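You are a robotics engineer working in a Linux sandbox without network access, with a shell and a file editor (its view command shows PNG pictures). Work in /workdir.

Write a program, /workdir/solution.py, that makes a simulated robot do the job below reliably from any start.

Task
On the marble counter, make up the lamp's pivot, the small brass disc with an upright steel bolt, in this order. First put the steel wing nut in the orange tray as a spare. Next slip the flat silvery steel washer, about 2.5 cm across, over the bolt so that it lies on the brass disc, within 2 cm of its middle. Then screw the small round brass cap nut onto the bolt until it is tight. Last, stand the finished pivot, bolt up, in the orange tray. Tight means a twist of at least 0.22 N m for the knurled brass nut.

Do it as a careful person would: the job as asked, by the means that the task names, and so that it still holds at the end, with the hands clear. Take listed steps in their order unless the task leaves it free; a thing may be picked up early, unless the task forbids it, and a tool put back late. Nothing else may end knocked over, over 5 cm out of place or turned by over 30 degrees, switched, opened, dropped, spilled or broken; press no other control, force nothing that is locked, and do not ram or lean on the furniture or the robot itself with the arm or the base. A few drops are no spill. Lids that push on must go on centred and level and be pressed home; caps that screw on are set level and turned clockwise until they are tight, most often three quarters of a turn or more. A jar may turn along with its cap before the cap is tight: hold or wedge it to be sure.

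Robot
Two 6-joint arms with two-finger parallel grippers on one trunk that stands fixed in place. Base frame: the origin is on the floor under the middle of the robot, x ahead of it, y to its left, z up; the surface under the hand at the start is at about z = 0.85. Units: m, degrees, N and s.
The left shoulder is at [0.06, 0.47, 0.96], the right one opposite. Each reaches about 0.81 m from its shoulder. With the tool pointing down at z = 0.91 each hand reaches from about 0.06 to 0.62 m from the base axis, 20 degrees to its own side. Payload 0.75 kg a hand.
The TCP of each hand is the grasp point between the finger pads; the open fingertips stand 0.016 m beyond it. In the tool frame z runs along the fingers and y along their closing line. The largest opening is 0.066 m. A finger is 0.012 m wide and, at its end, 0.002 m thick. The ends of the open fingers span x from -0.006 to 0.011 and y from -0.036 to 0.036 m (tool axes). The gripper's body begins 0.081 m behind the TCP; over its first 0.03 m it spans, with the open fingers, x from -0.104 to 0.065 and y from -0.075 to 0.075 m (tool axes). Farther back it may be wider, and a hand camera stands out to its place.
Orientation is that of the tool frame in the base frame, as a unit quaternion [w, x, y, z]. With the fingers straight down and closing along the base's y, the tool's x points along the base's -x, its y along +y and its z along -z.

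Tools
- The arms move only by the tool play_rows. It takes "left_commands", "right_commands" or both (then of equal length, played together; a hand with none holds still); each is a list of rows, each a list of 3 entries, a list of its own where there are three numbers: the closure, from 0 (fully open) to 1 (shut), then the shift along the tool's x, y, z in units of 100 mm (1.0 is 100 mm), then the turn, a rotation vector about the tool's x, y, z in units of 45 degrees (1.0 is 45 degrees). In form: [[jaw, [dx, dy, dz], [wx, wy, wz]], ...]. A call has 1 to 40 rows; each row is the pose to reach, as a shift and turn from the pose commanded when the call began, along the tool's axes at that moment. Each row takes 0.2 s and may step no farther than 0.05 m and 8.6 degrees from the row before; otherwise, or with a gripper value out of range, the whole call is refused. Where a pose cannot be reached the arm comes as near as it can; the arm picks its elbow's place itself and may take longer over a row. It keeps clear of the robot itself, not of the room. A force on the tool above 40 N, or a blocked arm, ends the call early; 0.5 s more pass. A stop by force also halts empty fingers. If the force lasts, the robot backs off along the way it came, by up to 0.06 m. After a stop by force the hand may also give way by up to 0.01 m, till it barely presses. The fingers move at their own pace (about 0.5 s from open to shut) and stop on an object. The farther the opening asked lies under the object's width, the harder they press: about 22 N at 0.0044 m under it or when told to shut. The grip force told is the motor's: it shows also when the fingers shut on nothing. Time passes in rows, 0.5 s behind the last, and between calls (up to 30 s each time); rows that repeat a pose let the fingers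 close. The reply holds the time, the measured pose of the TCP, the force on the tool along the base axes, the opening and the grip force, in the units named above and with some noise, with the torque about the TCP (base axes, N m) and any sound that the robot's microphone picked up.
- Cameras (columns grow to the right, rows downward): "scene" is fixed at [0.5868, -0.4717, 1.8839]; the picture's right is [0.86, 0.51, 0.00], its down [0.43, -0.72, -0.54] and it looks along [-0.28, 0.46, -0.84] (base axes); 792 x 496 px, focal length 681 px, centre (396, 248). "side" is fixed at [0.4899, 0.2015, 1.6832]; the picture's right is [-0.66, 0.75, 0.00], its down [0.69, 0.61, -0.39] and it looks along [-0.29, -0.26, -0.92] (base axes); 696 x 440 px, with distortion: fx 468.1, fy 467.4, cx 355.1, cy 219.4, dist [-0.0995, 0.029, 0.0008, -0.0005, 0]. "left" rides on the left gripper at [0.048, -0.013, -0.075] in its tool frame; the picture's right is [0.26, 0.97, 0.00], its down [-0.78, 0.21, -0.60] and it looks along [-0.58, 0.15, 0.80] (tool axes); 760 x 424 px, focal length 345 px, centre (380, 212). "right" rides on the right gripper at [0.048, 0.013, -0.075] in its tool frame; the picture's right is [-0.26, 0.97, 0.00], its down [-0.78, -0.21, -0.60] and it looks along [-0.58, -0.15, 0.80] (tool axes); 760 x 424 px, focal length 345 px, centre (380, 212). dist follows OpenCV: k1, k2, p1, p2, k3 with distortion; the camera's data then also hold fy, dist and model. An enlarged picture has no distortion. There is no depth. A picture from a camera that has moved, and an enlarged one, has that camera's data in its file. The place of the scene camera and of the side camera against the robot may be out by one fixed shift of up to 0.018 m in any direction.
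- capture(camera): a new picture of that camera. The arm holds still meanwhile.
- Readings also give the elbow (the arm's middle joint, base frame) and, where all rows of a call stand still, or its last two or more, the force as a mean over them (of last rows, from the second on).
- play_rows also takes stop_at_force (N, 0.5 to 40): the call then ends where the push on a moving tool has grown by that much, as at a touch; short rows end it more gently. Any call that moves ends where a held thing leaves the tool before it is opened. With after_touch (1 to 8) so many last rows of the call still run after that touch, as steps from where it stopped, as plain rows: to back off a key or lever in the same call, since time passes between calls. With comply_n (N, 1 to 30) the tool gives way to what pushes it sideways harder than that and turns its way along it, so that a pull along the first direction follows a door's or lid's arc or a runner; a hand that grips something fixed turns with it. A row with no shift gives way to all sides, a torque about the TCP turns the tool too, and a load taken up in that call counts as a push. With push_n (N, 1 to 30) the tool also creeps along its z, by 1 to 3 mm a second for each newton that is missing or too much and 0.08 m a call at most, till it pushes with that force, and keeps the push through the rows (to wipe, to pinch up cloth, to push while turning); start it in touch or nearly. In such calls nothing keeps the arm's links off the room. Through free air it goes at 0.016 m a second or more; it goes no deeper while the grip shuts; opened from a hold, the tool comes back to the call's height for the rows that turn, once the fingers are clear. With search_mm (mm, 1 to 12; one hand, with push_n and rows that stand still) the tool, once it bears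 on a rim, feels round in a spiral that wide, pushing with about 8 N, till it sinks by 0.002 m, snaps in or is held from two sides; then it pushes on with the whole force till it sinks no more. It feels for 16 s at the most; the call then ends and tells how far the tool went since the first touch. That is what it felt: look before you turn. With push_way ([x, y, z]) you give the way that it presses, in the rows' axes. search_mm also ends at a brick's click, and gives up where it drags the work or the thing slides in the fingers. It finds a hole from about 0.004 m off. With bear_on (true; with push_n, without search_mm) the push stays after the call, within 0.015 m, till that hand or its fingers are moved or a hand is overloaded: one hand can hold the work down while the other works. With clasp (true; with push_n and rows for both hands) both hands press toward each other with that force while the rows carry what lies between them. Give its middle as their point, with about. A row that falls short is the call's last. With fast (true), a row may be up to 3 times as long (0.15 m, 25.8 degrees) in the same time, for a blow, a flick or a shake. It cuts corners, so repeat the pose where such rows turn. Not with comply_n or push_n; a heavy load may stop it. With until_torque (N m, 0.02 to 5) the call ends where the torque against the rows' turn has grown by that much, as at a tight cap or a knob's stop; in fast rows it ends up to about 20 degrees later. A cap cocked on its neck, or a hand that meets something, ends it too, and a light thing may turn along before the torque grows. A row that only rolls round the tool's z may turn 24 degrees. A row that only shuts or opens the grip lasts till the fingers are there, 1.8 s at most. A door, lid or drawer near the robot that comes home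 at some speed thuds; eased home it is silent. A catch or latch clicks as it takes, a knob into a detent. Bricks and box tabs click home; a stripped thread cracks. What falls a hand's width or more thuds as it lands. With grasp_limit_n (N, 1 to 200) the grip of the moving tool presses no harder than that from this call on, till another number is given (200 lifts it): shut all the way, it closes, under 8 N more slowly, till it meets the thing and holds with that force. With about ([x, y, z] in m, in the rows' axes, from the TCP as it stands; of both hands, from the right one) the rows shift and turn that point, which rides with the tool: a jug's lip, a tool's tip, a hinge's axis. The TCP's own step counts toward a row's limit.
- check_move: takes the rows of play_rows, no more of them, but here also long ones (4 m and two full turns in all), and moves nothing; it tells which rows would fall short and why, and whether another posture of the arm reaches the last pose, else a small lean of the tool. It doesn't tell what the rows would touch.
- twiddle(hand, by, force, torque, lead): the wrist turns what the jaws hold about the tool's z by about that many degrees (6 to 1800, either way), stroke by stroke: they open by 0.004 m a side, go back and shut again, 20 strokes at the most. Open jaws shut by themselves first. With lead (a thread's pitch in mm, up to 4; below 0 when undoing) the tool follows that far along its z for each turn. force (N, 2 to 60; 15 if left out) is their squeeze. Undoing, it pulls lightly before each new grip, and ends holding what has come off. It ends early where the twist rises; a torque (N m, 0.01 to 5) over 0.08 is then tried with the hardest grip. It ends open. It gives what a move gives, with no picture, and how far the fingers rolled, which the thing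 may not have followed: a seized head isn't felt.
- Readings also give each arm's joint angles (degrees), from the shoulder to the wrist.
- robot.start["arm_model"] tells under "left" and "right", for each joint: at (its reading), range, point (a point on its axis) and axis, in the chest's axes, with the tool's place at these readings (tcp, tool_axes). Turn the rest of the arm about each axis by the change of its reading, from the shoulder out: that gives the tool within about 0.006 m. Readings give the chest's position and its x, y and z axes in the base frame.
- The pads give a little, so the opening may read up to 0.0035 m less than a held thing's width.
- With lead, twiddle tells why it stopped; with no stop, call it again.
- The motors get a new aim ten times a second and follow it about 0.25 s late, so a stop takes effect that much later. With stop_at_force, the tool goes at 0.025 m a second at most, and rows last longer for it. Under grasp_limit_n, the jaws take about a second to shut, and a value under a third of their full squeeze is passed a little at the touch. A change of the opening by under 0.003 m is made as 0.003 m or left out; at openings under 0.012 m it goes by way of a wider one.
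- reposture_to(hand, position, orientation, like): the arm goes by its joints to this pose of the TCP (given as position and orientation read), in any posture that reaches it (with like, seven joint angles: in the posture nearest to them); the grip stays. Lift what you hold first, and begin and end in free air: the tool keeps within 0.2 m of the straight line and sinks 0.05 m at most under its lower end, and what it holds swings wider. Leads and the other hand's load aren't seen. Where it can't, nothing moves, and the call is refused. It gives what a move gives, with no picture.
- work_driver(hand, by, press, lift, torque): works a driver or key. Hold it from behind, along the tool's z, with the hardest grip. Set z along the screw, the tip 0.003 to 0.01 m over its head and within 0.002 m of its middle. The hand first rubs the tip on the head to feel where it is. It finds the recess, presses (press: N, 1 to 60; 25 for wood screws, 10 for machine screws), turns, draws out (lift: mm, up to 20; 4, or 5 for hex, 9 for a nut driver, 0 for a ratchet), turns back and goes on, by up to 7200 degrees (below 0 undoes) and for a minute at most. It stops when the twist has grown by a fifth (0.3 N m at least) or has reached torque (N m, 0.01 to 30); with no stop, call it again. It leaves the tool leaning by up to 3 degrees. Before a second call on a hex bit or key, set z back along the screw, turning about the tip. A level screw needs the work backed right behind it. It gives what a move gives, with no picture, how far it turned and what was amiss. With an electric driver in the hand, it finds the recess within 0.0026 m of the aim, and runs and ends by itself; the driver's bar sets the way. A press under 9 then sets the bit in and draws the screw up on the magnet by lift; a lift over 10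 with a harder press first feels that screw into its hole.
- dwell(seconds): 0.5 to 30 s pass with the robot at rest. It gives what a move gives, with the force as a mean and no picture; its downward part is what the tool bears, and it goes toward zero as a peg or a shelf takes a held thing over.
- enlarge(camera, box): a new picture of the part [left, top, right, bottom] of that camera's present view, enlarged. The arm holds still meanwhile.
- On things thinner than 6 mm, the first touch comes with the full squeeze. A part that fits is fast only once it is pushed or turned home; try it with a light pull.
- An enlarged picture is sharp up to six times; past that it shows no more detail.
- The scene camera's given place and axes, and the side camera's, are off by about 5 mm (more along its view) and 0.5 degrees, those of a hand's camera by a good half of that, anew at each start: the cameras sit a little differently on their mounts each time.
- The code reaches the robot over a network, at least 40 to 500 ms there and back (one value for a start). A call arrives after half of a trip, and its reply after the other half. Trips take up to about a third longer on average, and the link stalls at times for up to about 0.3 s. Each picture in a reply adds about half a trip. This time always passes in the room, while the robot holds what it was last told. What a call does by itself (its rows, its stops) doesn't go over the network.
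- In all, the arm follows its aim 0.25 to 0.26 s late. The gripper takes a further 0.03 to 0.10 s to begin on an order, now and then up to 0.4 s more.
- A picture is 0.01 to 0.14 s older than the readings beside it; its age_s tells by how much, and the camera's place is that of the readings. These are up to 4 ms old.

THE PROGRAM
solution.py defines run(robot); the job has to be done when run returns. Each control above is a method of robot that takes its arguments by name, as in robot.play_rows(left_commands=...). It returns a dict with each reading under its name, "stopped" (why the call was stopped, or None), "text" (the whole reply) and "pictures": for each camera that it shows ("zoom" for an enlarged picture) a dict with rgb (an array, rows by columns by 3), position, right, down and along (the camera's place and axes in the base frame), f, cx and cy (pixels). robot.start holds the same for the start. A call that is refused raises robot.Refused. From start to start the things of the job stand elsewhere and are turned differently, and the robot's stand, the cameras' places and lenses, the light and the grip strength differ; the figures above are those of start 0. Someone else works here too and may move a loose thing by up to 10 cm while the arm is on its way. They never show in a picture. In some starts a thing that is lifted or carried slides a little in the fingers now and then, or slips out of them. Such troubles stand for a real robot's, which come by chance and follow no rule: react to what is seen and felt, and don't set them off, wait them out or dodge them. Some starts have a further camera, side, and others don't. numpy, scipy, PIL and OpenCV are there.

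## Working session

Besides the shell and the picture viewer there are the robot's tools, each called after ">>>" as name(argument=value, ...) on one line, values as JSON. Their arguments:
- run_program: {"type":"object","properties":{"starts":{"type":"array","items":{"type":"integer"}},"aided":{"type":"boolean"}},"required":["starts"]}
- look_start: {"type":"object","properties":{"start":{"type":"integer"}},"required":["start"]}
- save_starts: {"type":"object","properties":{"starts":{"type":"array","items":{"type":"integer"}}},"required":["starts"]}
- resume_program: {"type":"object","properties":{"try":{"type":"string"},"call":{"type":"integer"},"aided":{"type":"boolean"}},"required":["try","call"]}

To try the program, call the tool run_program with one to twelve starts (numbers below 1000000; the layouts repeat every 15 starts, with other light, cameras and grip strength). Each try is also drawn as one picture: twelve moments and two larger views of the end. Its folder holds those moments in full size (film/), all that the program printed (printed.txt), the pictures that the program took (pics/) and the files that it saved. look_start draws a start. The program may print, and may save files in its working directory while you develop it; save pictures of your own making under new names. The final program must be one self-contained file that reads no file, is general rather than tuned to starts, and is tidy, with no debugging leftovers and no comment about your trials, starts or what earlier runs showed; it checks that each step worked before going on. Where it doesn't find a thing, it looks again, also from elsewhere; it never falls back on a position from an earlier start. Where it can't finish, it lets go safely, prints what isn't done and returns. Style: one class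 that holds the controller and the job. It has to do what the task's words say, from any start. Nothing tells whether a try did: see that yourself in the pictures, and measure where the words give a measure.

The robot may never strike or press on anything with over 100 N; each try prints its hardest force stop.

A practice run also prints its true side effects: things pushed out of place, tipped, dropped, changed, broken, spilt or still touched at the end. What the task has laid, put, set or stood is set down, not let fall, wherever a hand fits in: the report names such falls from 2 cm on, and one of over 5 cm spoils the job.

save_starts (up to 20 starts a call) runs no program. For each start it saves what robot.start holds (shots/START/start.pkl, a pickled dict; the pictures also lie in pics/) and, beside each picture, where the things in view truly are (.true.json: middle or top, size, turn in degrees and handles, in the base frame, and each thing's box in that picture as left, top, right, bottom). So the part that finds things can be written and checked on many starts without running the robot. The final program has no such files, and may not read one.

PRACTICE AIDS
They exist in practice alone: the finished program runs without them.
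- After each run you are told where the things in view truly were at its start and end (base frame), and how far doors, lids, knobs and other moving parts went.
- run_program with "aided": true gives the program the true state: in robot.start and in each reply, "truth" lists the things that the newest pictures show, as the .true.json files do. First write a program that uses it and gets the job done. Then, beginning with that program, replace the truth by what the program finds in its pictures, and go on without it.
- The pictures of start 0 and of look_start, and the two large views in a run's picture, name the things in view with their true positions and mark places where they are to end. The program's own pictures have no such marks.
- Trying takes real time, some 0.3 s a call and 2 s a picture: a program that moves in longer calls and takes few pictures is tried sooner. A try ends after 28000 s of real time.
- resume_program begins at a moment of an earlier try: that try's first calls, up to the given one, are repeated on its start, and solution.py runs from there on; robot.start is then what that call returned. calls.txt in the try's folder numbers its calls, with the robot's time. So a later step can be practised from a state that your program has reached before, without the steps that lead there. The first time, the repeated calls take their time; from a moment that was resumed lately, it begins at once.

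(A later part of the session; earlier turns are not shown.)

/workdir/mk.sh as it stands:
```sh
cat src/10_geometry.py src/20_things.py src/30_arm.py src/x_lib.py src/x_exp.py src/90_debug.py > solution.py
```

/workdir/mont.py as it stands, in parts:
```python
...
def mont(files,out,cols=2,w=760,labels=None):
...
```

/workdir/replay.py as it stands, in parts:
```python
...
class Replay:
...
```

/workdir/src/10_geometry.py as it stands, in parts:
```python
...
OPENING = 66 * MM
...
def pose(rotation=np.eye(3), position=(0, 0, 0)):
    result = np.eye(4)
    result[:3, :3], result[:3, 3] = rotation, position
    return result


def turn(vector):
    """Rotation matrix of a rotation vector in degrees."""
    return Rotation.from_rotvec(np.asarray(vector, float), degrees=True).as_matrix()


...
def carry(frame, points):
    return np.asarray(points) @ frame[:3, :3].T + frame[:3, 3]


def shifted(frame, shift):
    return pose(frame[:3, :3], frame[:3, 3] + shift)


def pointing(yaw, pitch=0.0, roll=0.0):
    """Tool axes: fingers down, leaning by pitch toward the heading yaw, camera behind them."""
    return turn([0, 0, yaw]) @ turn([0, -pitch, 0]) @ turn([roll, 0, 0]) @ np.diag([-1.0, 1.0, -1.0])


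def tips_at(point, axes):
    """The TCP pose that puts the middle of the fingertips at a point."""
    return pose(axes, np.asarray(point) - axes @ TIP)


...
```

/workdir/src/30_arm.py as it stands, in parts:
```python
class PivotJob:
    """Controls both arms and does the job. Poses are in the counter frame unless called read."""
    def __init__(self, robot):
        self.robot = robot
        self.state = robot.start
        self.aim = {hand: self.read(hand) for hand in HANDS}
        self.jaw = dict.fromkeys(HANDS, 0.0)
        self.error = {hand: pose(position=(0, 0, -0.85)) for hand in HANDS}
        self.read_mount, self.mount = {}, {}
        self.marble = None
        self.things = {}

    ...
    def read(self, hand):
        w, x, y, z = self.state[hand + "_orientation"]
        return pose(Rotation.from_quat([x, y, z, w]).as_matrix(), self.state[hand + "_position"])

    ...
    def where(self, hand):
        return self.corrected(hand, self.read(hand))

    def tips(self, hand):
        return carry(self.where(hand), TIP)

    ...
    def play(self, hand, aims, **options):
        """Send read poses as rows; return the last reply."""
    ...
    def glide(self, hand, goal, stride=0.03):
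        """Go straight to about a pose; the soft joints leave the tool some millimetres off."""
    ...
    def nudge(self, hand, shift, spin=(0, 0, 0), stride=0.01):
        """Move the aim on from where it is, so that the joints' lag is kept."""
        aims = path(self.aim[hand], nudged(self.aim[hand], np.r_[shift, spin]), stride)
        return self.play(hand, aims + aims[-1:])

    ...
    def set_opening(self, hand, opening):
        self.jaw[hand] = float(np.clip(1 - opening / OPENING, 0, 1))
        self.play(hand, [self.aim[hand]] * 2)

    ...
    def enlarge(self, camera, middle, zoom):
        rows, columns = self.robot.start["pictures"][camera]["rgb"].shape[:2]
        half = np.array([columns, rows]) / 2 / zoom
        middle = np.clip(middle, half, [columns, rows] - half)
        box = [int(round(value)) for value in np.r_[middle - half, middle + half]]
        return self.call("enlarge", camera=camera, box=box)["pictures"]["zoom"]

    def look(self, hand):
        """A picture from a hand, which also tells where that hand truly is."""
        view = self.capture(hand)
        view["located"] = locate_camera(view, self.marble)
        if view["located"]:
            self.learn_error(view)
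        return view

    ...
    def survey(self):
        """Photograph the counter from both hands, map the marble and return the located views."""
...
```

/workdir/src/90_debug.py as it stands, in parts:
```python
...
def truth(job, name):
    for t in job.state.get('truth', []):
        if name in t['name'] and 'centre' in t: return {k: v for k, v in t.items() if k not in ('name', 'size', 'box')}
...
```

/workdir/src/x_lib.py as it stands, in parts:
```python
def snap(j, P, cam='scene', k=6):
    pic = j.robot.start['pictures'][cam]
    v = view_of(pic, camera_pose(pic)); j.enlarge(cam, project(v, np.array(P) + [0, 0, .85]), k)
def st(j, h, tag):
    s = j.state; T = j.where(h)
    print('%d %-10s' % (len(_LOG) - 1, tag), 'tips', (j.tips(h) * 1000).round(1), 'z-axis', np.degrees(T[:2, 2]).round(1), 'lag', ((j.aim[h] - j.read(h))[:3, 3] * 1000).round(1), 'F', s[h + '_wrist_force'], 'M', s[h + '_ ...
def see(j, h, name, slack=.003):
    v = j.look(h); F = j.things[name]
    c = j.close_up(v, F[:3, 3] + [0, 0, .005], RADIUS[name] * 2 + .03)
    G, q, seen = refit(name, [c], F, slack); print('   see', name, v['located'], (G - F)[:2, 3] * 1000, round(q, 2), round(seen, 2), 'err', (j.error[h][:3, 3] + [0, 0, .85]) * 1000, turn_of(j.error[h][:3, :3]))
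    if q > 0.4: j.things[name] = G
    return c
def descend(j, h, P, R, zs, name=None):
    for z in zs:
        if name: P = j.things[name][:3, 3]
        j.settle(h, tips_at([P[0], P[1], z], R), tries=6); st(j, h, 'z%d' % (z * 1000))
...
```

```bash
cd /workdir && cat base_exp.py | head -70; cat replay.py mont.py; ls runs/007_start3 runs/007_start3/pics | head -90; tail -50 runs/007_start3/out.txt | cut -c1-260
```

```text
import numpy as np, pickle, time
from scipy.spatial.transform import Rotation as Rot
LOG=[]
def q2R(q): return Rot.from_quat([q[1],q[2],q[3],q[0]]).as_matrix()
def mk(R,p):
    T=np.eye(4); T[:3,:3]=R; T[:3,3]=p; return T
def down(yaw,pitch=0): return Rot.from_euler('z',yaw,degrees=True).as_matrix()@Rot.from_euler('y',-pitch,degrees=True).as_matrix()@np.diag([-1.,1,-1])
IDX=[0,1,3,4,5,6]
class Kin:
    def __init__(s,start,h):
        m=start['arm_model'][h]; c=np.array([0,0,0.96])
        s.at=np.radians(np.array(m['at'])[IDX]); s.pt=np.array(m['point'])[IDX]+c; a=np.array(m['axis'])[IDX]; s.ax=a/np.linalg.norm(a,axis=1)[:,None]
        s.T0=mk(Rot.from_matrix(np.array(m['tool_axes']).T).as_matrix(),np.array(m['tcp'])+c)
    def fk(s,q,jac=False):
        T=np.eye(4); A=[];P=[]
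        for i in range(6):
            A.append(T[:3,:3]@s.ax[i]); P.append(T[:3,:3]@s.pt[i]+T[:3,3])
            R=Rot.from_rotvec(s.ax[i]*(q[i]-s.at[i])).as_matrix(); T=T@mk(R,s.pt[i]-R@s.pt[i])
        T=T@s.T0
        if not jac: return T
        A=np.array(A);P=np.array(P)
        return T,np.vstack([np.cross(A,T[:3,3]-P).T,A.T])
    def ik(s,G,q):
        q=q.copy()
        for _ in range(30):
            T,J=s.fk(q,True); e=np.r_[G[:3,3]-T[:3,3],Rot.from_matrix(G[:3,:3]@T[:3,:3].T).as_rotvec()]
            if abs(e).max()<1e-7: break
            d=np.linalg.solve(J.T@J+1e-6*np.eye(6),J.T@e); q+=d*min(1,0.3/abs(d).max())
        return q
class C:
    def __init__(s,r):
        s.r=r; s.last=r.start; s.jaw={'left':0,'right':0}; s.kin={h:Kin(r.start,h) for h in s.jaw}
        s.cmd={h:s.pose(h) for h in s.jaw}; LOG.append(('start',{},r.start,dict(s.cmd)))
    def call(s,name,**k):
        o=getattr(s.r,name)(**k); LOG.append((name,k,o,dict(s.cmd)))
        if 'left_position' in o: s.last=o
        return o
    def pose(s,h): return mk(q2R(s.last[h+'_orientation']),s.last[h+'_position'])
    def q(s,h): return np.radians(np.array(s.last[h+'_joint angles'])[IDX])
    def go(s,h,G,hold=0,**k):
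        D=np.linalg.inv(s.cmd[h])@G; d=D[:3,3]; w=Rot.from_matrix(D[:3,:3]).as_rotvec(degrees=True)
        n=int(max(np.linalg.norm(d)/0.03,np.linalg.norm(w)/8))+1
        rows=[[s.jaw[h],list(d*10*i/n),list(w/45*i/n)] for i in list(range(1,n+1))+[n]*hold]
        s.cmd[h]=G
        o=s.call('play_rows',**{h+'_commands':rows},**k)
        if o['stopped']: print('STOP',o['text'])
        return o
def proj(pic,P):
    d=np.array(P)-pic['position']; z=d@pic['along']
    return np.array([pic['cx']+pic['f']*(d@pic['right'])/z,pic['cy']+pic['f']*(d@pic['down'])/z])
import pickle,glob,cv2,json,numpy as np
class Replay:
    class Refused(Exception): pass
    def __init__(s,d):
        s.L=pickle.load(open(d+'/log.pkl','rb')); s.i=0
        F=sorted(glob.glob(d+'/pics/*.png'),key=lambda f:int(f.split('/')[-1].split('_')[0])); s.files={}
        F=[f for f in F if not f.split('/')[-1].startswith('000')]
        for i,(n,k,o) in enumerate(s.L):
            for c in o['pictures']: s.files[i,c]=d+'/pics/000_%s.png'%c if i==0 else F.pop(0)
        s.start=s.get(0)
    def get(s,i):
        o=s.L[i][2]
        return dict(o,pictures={c:dict(p,rgb=cv2.imread(s.files[i,c])[:,:,::-1].copy()) for c,p in o['pictures'].items()})
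    def __getattr__(s,n):
        def f(**k):
            s.i+=1; assert s.L[s.i][0]==n,(s.i,n,s.L[s.i][0]); return s.get(s.i)
        return f
import cv2,sys,numpy as np
def mont(files,out,cols=2,w=760,labels=None):
    ims=[]
    for i,f in enumerate(files):
        im=cv2.imread(f) if isinstance(f,str) else f
        im=cv2.resize(im,(w,int(im.shape[0]*w/im.shape[1])),interpolation=cv2.INTER_AREA).copy()
        lab=labels[i] if labels else (f.split('/')[-1] if isinstance(f,str) else str(i))
        cv2.putText(im,lab,(3,14),0,0.5,(0,160,0),2); ims.append(im)
    h=max(i.shape[0] for i in ims)
    ims=[np.pad(i,((0,h-i.shape[0]),(0,0),(0,0))) for i in ims]
    while len(ims)%cols: ims.append(ims[0]*0)
    cv2.imwrite(out,np.vstack([np.hstack(ims[i:i+cols]) for i in range(0,len(ims),cols)]))
if __name__=='__main__': mont(sys.argv[4:],sys.argv[1],int(sys.argv[2]),int(sys.argv[3]))
runs/007_start3:
calls.txt
film
film.png
log.pkl
out.txt
pics
printed.txt
solution.py

runs/007_start3/pics:
000_left.json
000_left.png
000_right.json
000_right.png
000_scene.json
000_scene.png
000_side.json
000_side.png
002_zoom.json
002_zoom.png
003_right.json
003_right.png
004_zoom.json
004_zoom.png
005_zoom.json
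005_zoom.png
008_zoom.json
008_zoom.png
009_left.json
009_left.png
010_zoom.json
010_zoom.png
011_zoom.json
011_zoom.png
013_zoom.json
013_zoom.png
014_left.json
014_left.png
015_zoom.json
015_zoom.png
016_zoom.json
016_zoom.png
019_zoom.json
019_zoom.png
020_left.json
020_left.png
021_zoom.json
021_zoom.png
022_zoom.json
022_zoom.png
024_zoom.json
024_zoom.png
025_right.json
025_right.png
026_zoom.json
026_zoom.png
027_zoom.json
027_zoom.png
032_left.json
032_left.png
033_zoom.json
033_zoom.png
037_left.json
037_left.png
038_zoom.json
038_zoom.png
049_left.json
049_left.png
050_zoom.json
050_zoom.png
058_left.json
058_left.png
059_zoom.json
059_zoom.png
060_zoom.json
060_zoom.png
064_left.json
064_left.png
065_zoom.json
065_zoom.png
070_left.json
070_left.png
071_zoom.json
071_zoom.png
073_left.json
073_left.png
074_zoom.json
074_zoom.png
079_left.json
   see pivot True [0.08 0.17] 0.74 0.92 err [ 0.47  4.75 -0.64] [ 3.41 -0.24 -2.1 ]
goal [404.96 171.09   2.91]
130 z75        tips [404.7 171.3  74.1] z-axis [ 0.1 -0.1] lag [-1.6 -1.2 -4.5] F [-3.1, 2.8, 1.1] M [0.06, -0.06, -0.05] w 0.0263 24.9 j6 71.2
137 z67        tips [405.1 171.2  65.7] z-axis [-0.1  0.1] lag [-0.   0.5 -1.9] F [-2.7, 0.1, 0.5] M [0.07, -0.13, 0.02] w 0.0263 24.8 j6 71.0
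139 seat       tips [405.3 171.   65.4] z-axis [-0.1  0. ] lag [-0.3  0.6 -4.1] F [3.3, -4.3, 4.8] M [0.35, 0.28, -0.03] w 0.0263 25.2 j6 71.0
{'centre': [0.408, 0.17, 0.922], 'yaw': -77.0, 'tilt': 0, 'foot_top_z': [0.912, 0.932]}
140 seat       tips [404.9 171.2  63. ] z-axis [-0.1  0. ] lag [-0.1  0.4 -4.2] F [4.0, -4.1, 4.8] M [0.34, 0.27, -0.04] w 0.0263 25.0 j6 71.0
{'centre': [0.408, 0.17, 0.919], 'yaw': -77.0, 'tilt': 0, 'foot_top_z': [0.91, 0.929]}
141 seat       tips [405.1 171.1  61. ] z-axis [-0.1  0. ] lag [-0.2  0.4 -4.7] F [-2.4, 3.0, 4.4] M [0.26, 0.18, -0.06] w 0.0263 25.3 j6 71.2
{'centre': [0.408, 0.17, 0.918], 'yaw': -77.0, 'tilt': 0, 'foot_top_z': [0.908, 0.927]}
142 seat       tips [405.5 170.8  60.7] z-axis [ 0.  -0.1] lag [-0.7  0.7 -6.9] F [2.7, -1.5, 10.9] M [0.45, 0.52, -0.08] w 0.0263 25.4 j6 71.2
{'centre': [0.408, 0.17, 0.917], 'yaw': -77.0, 'tilt': 0, 'foot_top_z': [0.908, 0.927]}
143 seat       tips [405.8 170.5  60.5] z-axis [ 0.2 -0.2] lag [-1.3  1.2 -9.2] F [7.8, -5.4, 16.6] M [0.48, 0.53, -0.11] w 0.0263 25.0 j6 71.2
{'centre': [0.408, 0.169, 0.917], 'yaw': -77.0, 'tilt': 0, 'foot_top_z': [0.908, 0.927]}
144 seat       tips [406.  170.3  60.3] z-axis [ 0.3 -0.3] lag [ -1.9   1.6 -11.5] F [6.4, -5.2, 18.4] M [0.52, 0.5, -0.11] w 0.0263 24.6 j6 71.2
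{'centre': [0.408, 0.169, 0.917], 'yaw': -76.0, 'tilt': 0, 'foot_top_z': [0.908, 0.927]}
145 seat       tips [406.1 170.5  59.3] z-axis [ 0.6 -0.5] lag [ -2.6   1.9 -13. ] F [8.1, -5.3, 18.5] M [0.46, 0.5, -0.03] w 0.0263 25.4 j6 71.2
{'centre': [0.408, 0.169, 0.917], 'yaw': -76.0, 'tilt': 0, 'foot_top_z': [0.908, 0.927]}
147 turn       tips [406.3 170.5  58.5] z-axis [ 1.  -0.8] lag [ -3.    2.2 -12.2] F [5.6, -3.6, 14.7] M [0.2, 0.06, 0.02] w 0.0263 24.7 j6 56.7
{'centre': [0.409, 0.169, 0.917], 'yaw': -90.0, 'tilt': 0, 'foot_top_z': [0.908, 0.927]} {'centre': [0.409, 0.169, 0.88], 'yaw': -119.0, 'tilt': 0, 'foot_top_z': [0.85, 0.91]}
148 turn       tips [406.1 170.8  58.4] z-axis [ 1.  -0.8] lag [ -2.9   2.3 -12.1] F [3.3, -4.2, 13.7] M [0.44, 0.27, 0.02] w 0.0263 24.2 j6 41.7
{'centre': [0.409, 0.169, 0.917], 'yaw': -105.0, 'tilt': 0, 'foot_top_z': [0.908, 0.927]} {'centre': [0.409, 0.169, 0.88], 'yaw': -119.0, 'tilt': 0, 'foot_top_z': [0.85, 0.91]}
149 turn       tips [406.1 171.   58.7] z-axis [ 1.  -0.8] lag [ -3.    2.6 -12.4] F [9.8, -9.3, 16.5] M [0.43, 0.42, 0.01] w 0.0263 24.9 j6 26.5
{'centre': [0.408, 0.169, 0.917], 'yaw': -120.0, 'tilt': 0, 'foot_top_z': [0.908, 0.927]} {'centre': [0.408, 0.169, 0.88], 'yaw': -119.0, 'tilt': 0, 'foot_top_z': [0.85, 0.91]}
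150 turn       tips [405.9 171.3  58.6] z-axis [ 1.  -0.9] lag [ -2.7   2.8 -12.3] F [4.3, -5.8, 13.1] M [0.33, 0.05, 0.0] w 0.0263 24.8 j6 11.4
{'centre': [0.408, 0.169, 0.917], 'yaw': -135.0, 'tilt': 0, 'foot_top_z': [0.908, 0.927]} {'centre': [0.408, 0.169, 0.88], 'yaw': -119.0, 'tilt': 0, 'foot_top_z': [0.85, 0.91]}
151 turn       tips [405.7 171.3  58.4] z-axis [ 1.  -0.9] lag [ -2.3   3.2 -12.1] F [0.4, -1.5, 11.1] M [0.02, 0.22, 0.06] w 0.0263 25.4 j6 -2.9
{'centre': [0.408, 0.17, 0.917], 'yaw': -149.0, 'tilt': 0, 'foot_top_z': [0.908, 0.927]} {'centre': [0.408, 0.17, 0.88], 'yaw': -119.0, 'tilt': 0, 'foot_top_z': [0.85, 0.91]}
152 turn       tips [405.7 171.5  58.3] z-axis [ 0.8 -0.9] lag [ -2.1   3.4 -12. ] F [0.9, -1.0, 11.4] M [-0.13, 0.06, 0.11] w 0.0263 24.9 j6 -18.1
{'centre': [0.408, 0.17, 0.917], 'yaw': -164.0, 'tilt': 0, 'foot_top_z': [0.908, 0.927]} {'centre': [0.408, 0.17, 0.88], 'yaw': -119.0, 'tilt': 0, 'foot_top_z': [0.85, 0.91]}
153 turn       tips [406.  171.5  58. ] z-axis [ 0.9 -0.9] lag [ -1.9   3.7 -11.7] F [-1.0, -0.5, 10.2] M [-0.13, 0.02, 0.06] w 0.0263 24.7 j6 -33.1
{'centre': [0.408, 0.17, 0.917], 'yaw': -179.0, 'tilt': 0, 'foot_top_z': [0.907, 0.927]} {'centre': [0.408, 0.17, 0.88], 'yaw': -120.0, 'tilt': 0, 'foot_top_z': [0.85, 0.91]}
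154 turn       tips [406.2 171.6  57.9] z-axis [ 0.7 -0.9] lag [ -1.7   3.7 -11.6] F [-1.0, -2.2, 11.6] M [0.03, -0.08, 0.04] w 0.0263 25.0 j6 -48.3
{'centre': [0.408, 0.17, 0.917], 'yaw': 166.0, 'tilt': 0, 'foot_top_z': [0.907, 0.926]} {'centre': [0.408, 0.17, 0.88], 'yaw': -120.0, 'tilt': 0, 'foot_top_z': [0.85, 0.91]}
155 turn       tips [406.6 171.9  57.7] z-axis [ 0.5 -0.9] lag [ -1.6   3.5 -11.4] F [-3.4, 1.5, 8.3] M [-0.31, -0.2, 0.06] w 0.0263 25.8 j6 -63.3
{'centre': [0.408, 0.17, 0.917], 'yaw': 151.0, 'tilt': 0, 'foot_top_z': [0.907, 0.926]} {'centre': [0.408, 0.17, 0.88], 'yaw': -120.0, 'tilt': 0, 'foot_top_z': [0.85, 0.91]}
156 turn       tips [407.  171.8  57.5] z-axis [ 0.6 -0.8] lag [ -1.5   3.5 -11.2] F [7.8, -7.6, 16.9] M [0.43, 0.47, 0.02] w 0.0263 25.6 j6 -78.0
{'centre': [0.409, 0.17, 0.917], 'yaw': 136.0, 'tilt': 0, 'foot_top_z': [0.907, 0.926]} {'centre': [0.409, 0.17, 0.88], 'yaw': -120.0, 'tilt': 0, 'foot_top_z': [0.85, 0.91]}
157 turn       tips [407.  171.5  57.2] z-axis [ 0.5 -0.8] lag [ -1.2   3.6 -10.9] F [6.8, -7.4, 16.3] M [0.39, 0.36, 0.04] w 0.0263 25.2 j6 -93.2
{'centre': [0.409, 0.17, 0.917], 'yaw': 121.0, 'tilt': 0, 'foot_top_z': [0.907, 0.926]} {'centre': [0.409, 0.17, 0.88], 'yaw': -120.0, 'tilt': 0, 'foot_top_z': [0.85, 0.91]}
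158 turn       tips [407.2 171.3  57.1] z-axis [ 0.4 -0.8] lag [ -1.    3.5 -10.8] F [8.6, -8.7, 16.3] M [0.4, 0.48, 0.05] w 0.0263 25.1 j6 -108.4
{'centre': [0.409, 0.17, 0.917], 'yaw': 106.0, 'tilt': 0, 'foot_top_z': [0.907, 0.926]} {'centre': [0.409, 0.17, 0.88], 'yaw': -120.0, 'tilt': 0, 'foot_top_z': [0.85, 0.91]}
159 turn       tips [407.8 171.   57.2] z-axis [ 0.5 -0.7] lag [ -1.3   3.5 -10.8] F [7.0, -7.8, 16.2] M [0.29, 0.32, 0.04] w 0.0263 24.9 j6 -123.1
{'centre': [0.409, 0.169, 0.917], 'yaw': 91.0, 'tilt': 0, 'foot_top_z': [0.907, 0.926]} {'centre': [0.409, 0.169, 0.88], 'yaw': -120.0, 'tilt': 0, 'foot_top_z': [0.85, 0.91]}
160 turn       tips [408.  170.8  57.1] z-axis [ 0.5 -0.7] lag [ -1.3   3.2 -10.7] F [4.4, -4.1, 13.8] M [0.18, 0.3, 0.09] w 0.0263 24.9 j6 -138.0
{'centre': [0.409, 0.169, 0.917], 'yaw': 76.0, 'tilt': 0, 'foot_top_z': [0.907, 0.926]} {'centre': [0.409, 0.169, 0.88], 'yaw': -120.0, 'tilt': 0, 'foot_top_z': [0.85, 0.91]}
   [164 twiddle] fingers rolled: 27.0 | strokes: 3 | stopped: the arm has no room for the strokes
164 twid       tips [407.6 173.2  60.7] z-axis [-0.3 -0.2] lag [ -0.2   1.5 -14.4] F [1.2, -1.3, -0.1] M [0.04, -0.07, 0.05] w 0.027 18.8 j6 -149.5
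{'centre': [0.409, 0.171, 0.917], 'yaw': 51.0, 'tilt': 0, 'foot_top_z': [0.907, 0.926]} {'centre': [0.409, 0.171, 0.88], 'yaw': -146.0, 'tilt': 0, 'foot_top_z': [0.85, 0.91]}
real time 445
```

```bash
cd /workdir && python3 -c "
from replay import *
r=Replay('runs/007_start3')
fs=[r.files[i,'zoom'] for i,(n,k,o) in enumerate(r.L) if n=='enlarge' and k['camera']=='scene']
print(fs)
from mont import mont
last=[f for (i,c),f in r.files.items() if c=='left'][-1]
mont(fs+[last],'v/a.jpg',4,450)
print(r.L[164][2]['text'])
print(r.L[164][2].keys())
"; tail -25 runs/007_start3/calls.txt; cat runs/007_start3/printed.txt
```

```text
['runs/007_start3/pics/060_zoom.png', 'runs/007_start3/pics/092_zoom.png', 'runs/007_start3/pics/105_zoom.png', 'runs/007_start3/pics/112_zoom.png', 'runs/007_start3/pics/135_zoom.png', 'runs/007_start3/pics/159_zoom.png', 'runs/007_start3/pics/168_zoom.png', 'runs/007_start3/pics/185_zoom.png', 'runs/007_start3/pics/192_zoom.png']
clock: 199.5
left_position: [0.4035, 0.1681, 0.9276]
left_orientation: [0.028, 0.997, -0.075, -0.004]
left_wrist_force: [1.2, -1.3, -0.1]
left_wrist_torque: [0.04, -0.07, 0.05]
left_width: 0.027
left_grip_force: 18.8
left_joint angles: [40.1, 21.6, 0.0, 85.9, 2.9, 71.0, -149.5]
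left_elbow: [0.1867, 0.363, 1.2172]
right_position: [0.302, -0.249, 1.0466]
right_orientation: [-0.002, 0.009, 1.0, 0.011]
right_wrist_force: [-0.3, 0.0, -0.5]
right_wrist_torque: [-0.01, -0.03, -0.04]
right_width: 0.0659
right_grip_force: 0.1
right_joint angles: [41.7, -6.3, 0.0, 99.8, 1.2, 85.9, 42.6]
right_elbow: [0.0799, -0.4531, 1.2652]
chest position: [-0.0001, 0.0, 0.9601]
chest axes: [[1.0, 0.0, 0.0], [0.0, 1.0, 0.0], [0.0, 0.0, 1.0]]
fingers rolled: 27.0
strokes: 3
stopped: the arm has no room for the strokes
dict_keys(['stopped', 'text', 'clock', 'left_position', 'left_orientation', 'left_wrist_force', 'left_wrist_torque', 'left_width', 'left_grip_force', 'left_joint angles', 'left_elbow', 'right_position', 'right_orientation', 'right_wrist_force', 'right_wrist_torque', 'right_width', 'right_grip_force', 'right_joint angles', 'right_elbow', 'chest position', 'chest axes', 'fingers rolled', 'strokes', 'truth', 'pictures'])
143 146.3 s play_rows
144 147.4 s play_rows
145 148.5 s play_rows
146 148.7 s enlarge
147 150.3 s play_rows
148 151.8 s play_rows
149 153.3 s play_rows
150 154.8 s play_rows
151 156.4 s play_rows
152 157.9 s play_rows
153 159.5 s play_rows
154 161.0 s play_rows
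155 162.5 s play_rows
156 164.0 s play_rows
157 165.5 s play_rows
158 167.0 s play_rows
159 168.5 s play_rows
160 170.0 s play_rows
161 170.2 s enlarge
162 171.5 s dwell
163 171.8 s capture
164 199.5 s twiddle
165 200.8 s play_rows
166 202.7 s play_rows
167 202.9 s enlarge
```

View /workdir/v/a.jpg

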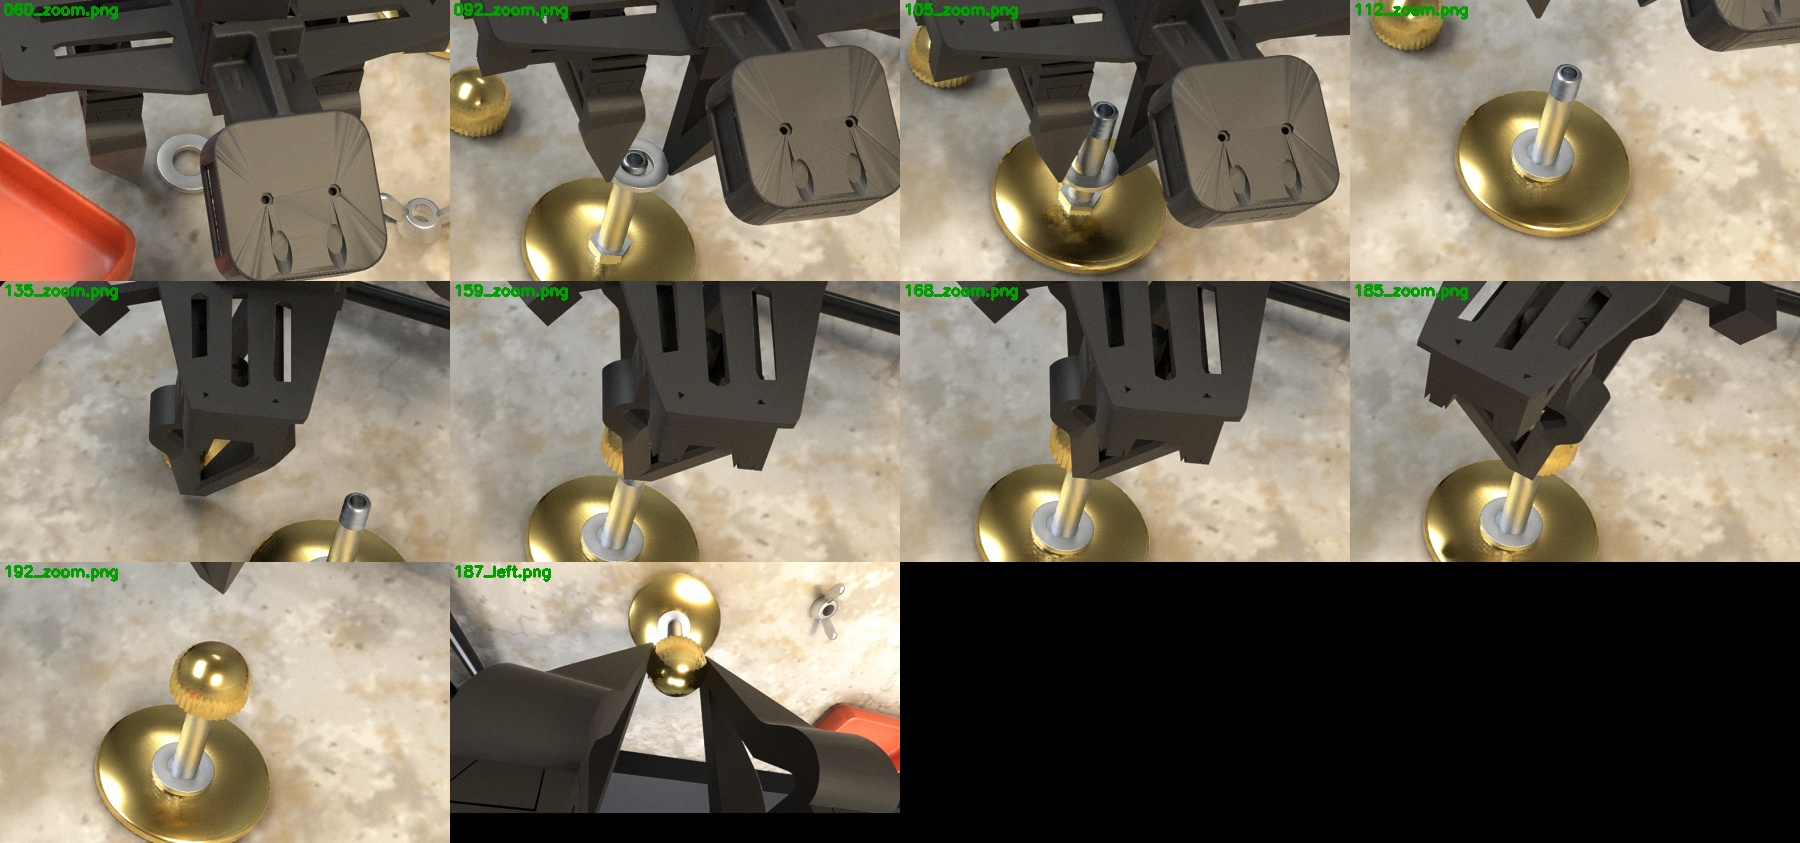

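```bash
cd /workdir && sed -i 's/self.robot.start\["pictures"\]/self.first_pictures/g; s/        self.state = robot.start$/        self.state = robot.start\n        self.first_pictures = robot.start["pictures"]/' src/30_arm.py && sed -i "s/j.robot.start\['pictures'\]/j.first_pictures/" src/x_lib.py && cat > st7.py <<'E'
from replay import *
exec(open('src/10_geometry.py').read()+open('src/20_things.py').read()+open('src/30_arm.py').read())
r=Replay('runs/007_start3'); j=PivotJob(r); j.survey()
d={k:v for k,v in j.__dict__.items() if k not in('robot','state','aim')}
d['error']['left']=pose(turn([3.41,-.24,-2.1]),[.0005,.0047,-.8506])
pickle.dump(d,open('st7.pkl','wb'))
print(r.start['arm_model']['left'])
E
python3 st7.py
cat > src/x_exp.py <<'E'

def load(robot, f):
    j = PivotJob(robot); j.__dict__.update(pickle.load(open(f, 'rb'))); return j
def tr(j):
    a, b = truth(j, 'knurled'), truth(j, 'pivot')
    if a and b: print('        nut', a['centre'], a['foot_top_z'], a['tilt'], a['yaw'], 'pivot', b['centre'], b['tilt'], b['yaw'], 'rel', (a['yaw'] - b['yaw']) % 360, 'twist %.3f' % -(j.read('left')[:3, 2] @ j.state['left_wrist_torque']))
def run(robot):
    j = load(robot, '/workdir/st7.pkl'); h = 'left'; j.jaw[h] = 1 - .045 / OPENING
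    for stroke in range(5):
        R = pointing(110)
        P = j.things['pivot'][:3, 3]
        z = j.tips(h)[2]
        for yaw in (-90, 10, 110): j.glide(h, tips_at(P + [0, 0, .095], pointing(yaw)))
        see(j, h, 'pivot', .006); st(j, h, 'above')
        descend(j, h, None, R, [.07, .064], 'pivot'); see(j, h, 'pivot'); descend(j, h, None, R, [.062], 'pivot')
        j.set_opening(h, 0); st(j, h, 'closed'); tr(j)
        c = carry(np.linalg.inv(j.where(h)), j.things['pivot'][:3, 3] + [0, 0, .06])
        j.nudge(h, [0, 0, -.008]); st(j, h, 'push'); tr(j)
        rot = lambda a: pose(position=c) @ pose(turn([0, 0, a])) @ pose(position=-c)
        y0 = truth(j, 'pivot')['yaw']
        for i in range(14):
            A = j.aim[h]
            j.play(h, [A @ rot(a) for a in (7, 14, 20, 20, 20, 20)]); st(j, h, 'turn'); tr(j)
            if abs((truth(j, 'pivot')['yaw'] - y0 + 180) % 360 - 180) > 20: break
        else:
            j.nudge(h, [0, 0, .008]); j.set_opening(h, .045); j.glide(h, shifted(j.where(h), [0, 0, .04])); continue
        for k in range(3):
            j.nudge(h, [0, 0, -.004]); st(j, h, 'push'); tr(j)
            for i in range(2):
                A = j.aim[h]
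                j.play(h, [A @ rot(a) for a in (3, 6, 10, 10, 10, 10)]); st(j, h, 'turn'); tr(j)
        snap(j, j.tips(h)); j.look(h)
        j.nudge(h, [0, 0, .018]); j.set_opening(h, .045); j.glide(h, shifted(j.where(h), [0, 0, .08])); snap(j, P + [0, 0, .03])
        break
E
sh mk.sh
```

```text
{'at': [49.18, 0.78, 0.0, 76.52, -0.01, 103.36, 49.15], 'range': [[-175.0, 175.0], [-104.0, 70.0], [0.0, 0.0], [2.0, 178.0], [-175.0, 175.0], [-105.0, 126.0], [-175.0, 175.0]], 'point': [[0.06, 0.47, -0.0481], [0.06, 0.47, 0.0], [0.06, 0.47, 0.0], [0.1016, 0.4219, 0.2992], [0.2291, 0.2742, 0.3431], [0.2929, 0.2004, 0.3651], [0.2921, 0.2013, 0.2604]], 'axis': [[0.0, 0.0, -1.0], [0.7567, 0.6537, 0.0], [0.0, 0.0, 0.0], [0.7567, 0.6537, 0.0], [-0.6377, 0.7382, -0.2199], [0.7567, 0.6537, 0.0002], [0.0074, -0.0088, 0.9999]], 'slides': [False, False, False, False, False, False, False], 'tcp': [0.2915, 0.2021, 0.1654], 'tool_axes': [[-1.0, -0.0003, 0.0066], [-0.0002, 1.0, 0.0088], [-0.0066, 0.0088, -0.9999]]}
```

>>> resume_program(try="007_start3", call=167, aided=true)

```text
start 3: the program ran to its end; ended at 494 s after 186 calls; force stops 0; side effects: none; picture: runs/008_start3/film.png
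truly, at the start (base frame, m): wing nut middle [0.447, 0.071, 0.86], turned -148.0 degrees; orange sponge dish middle [0.332, -0.063, 0.861], turned 88.0 degrees; washer middle [0.367, 0.043, 0.851], turned -88.0 degrees; brass pivot disc middle [0.408, 0.17, 0.88], turned -119.0 degrees; orange sponge dish top [0.332, -0.063, 0.853], turned 88.0 degrees; knurled brass nut middle [0.33, 0.2, 0.859], turned -90.0 degrees; plywood offcut middle [0.303, -0.302, 0.856], turned -90.0 degrees; lamp arm middle [0.483, 0.338, 0.882], turned -172.0 degrees; lamp arm middle [0.473, 0.418, 0.882], turned -166.0 degrees; crumpled clear wrapper middle [0.6, 0.083, 0.854]; two-pin lamp plug middle [0.599, 0.257, 0.857], turned -90.0 degrees; wood block middle [0.666, 0.013, 0.861], turned -90.0 degrees; brass hub cover middle [0.652, 0.362, 0.913], turned -172.0 degrees
truly, at the end (base frame, m): wing nut middle [0.447, 0.071, 0.86], turned -148.0 degrees; orange sponge dish middle [0.332, -0.063, 0.861], turned 88.0 degrees; washer middle [0.406, 0.18, 0.856], turned -141.0 degrees; brass pivot disc middle [0.406, 0.179, 0.88], turned -171.0 degrees; orange sponge dish top [0.332, -0.063, 0.853], turned 88.0 degrees; knurled brass nut middle [0.406, 0.179, 0.911], turned 144.0 degrees; plywood offcut middle [0.303, -0.302, 0.856], turned -90.0 degrees; lamp arm middle [0.483, 0.338, 0.882], turned -172.0 degrees; two-pin lamp plug middle [0.599, 0.257, 0.857], turned -90.0 degrees; crumpled clear wrapper middle [0.6, 0.083, 0.854]; lamp arm middle [0.473, 0.418, 0.882], turned -166.0 degrees; long brown board middle [0.681, 0.25, 0.877], turned -75.0 degrees; brass hub cover middle [0.652, 0.362, 0.913], turned -172.0 degrees; wood block middle [0.666, 0.013, 0.861], turned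 -90.0 degrees; pale wood strip middle [0.74, 0.185, 0.884], turned -77.0 degrees; white carrier bag middle [0.435, 0.599, 0.877]
```

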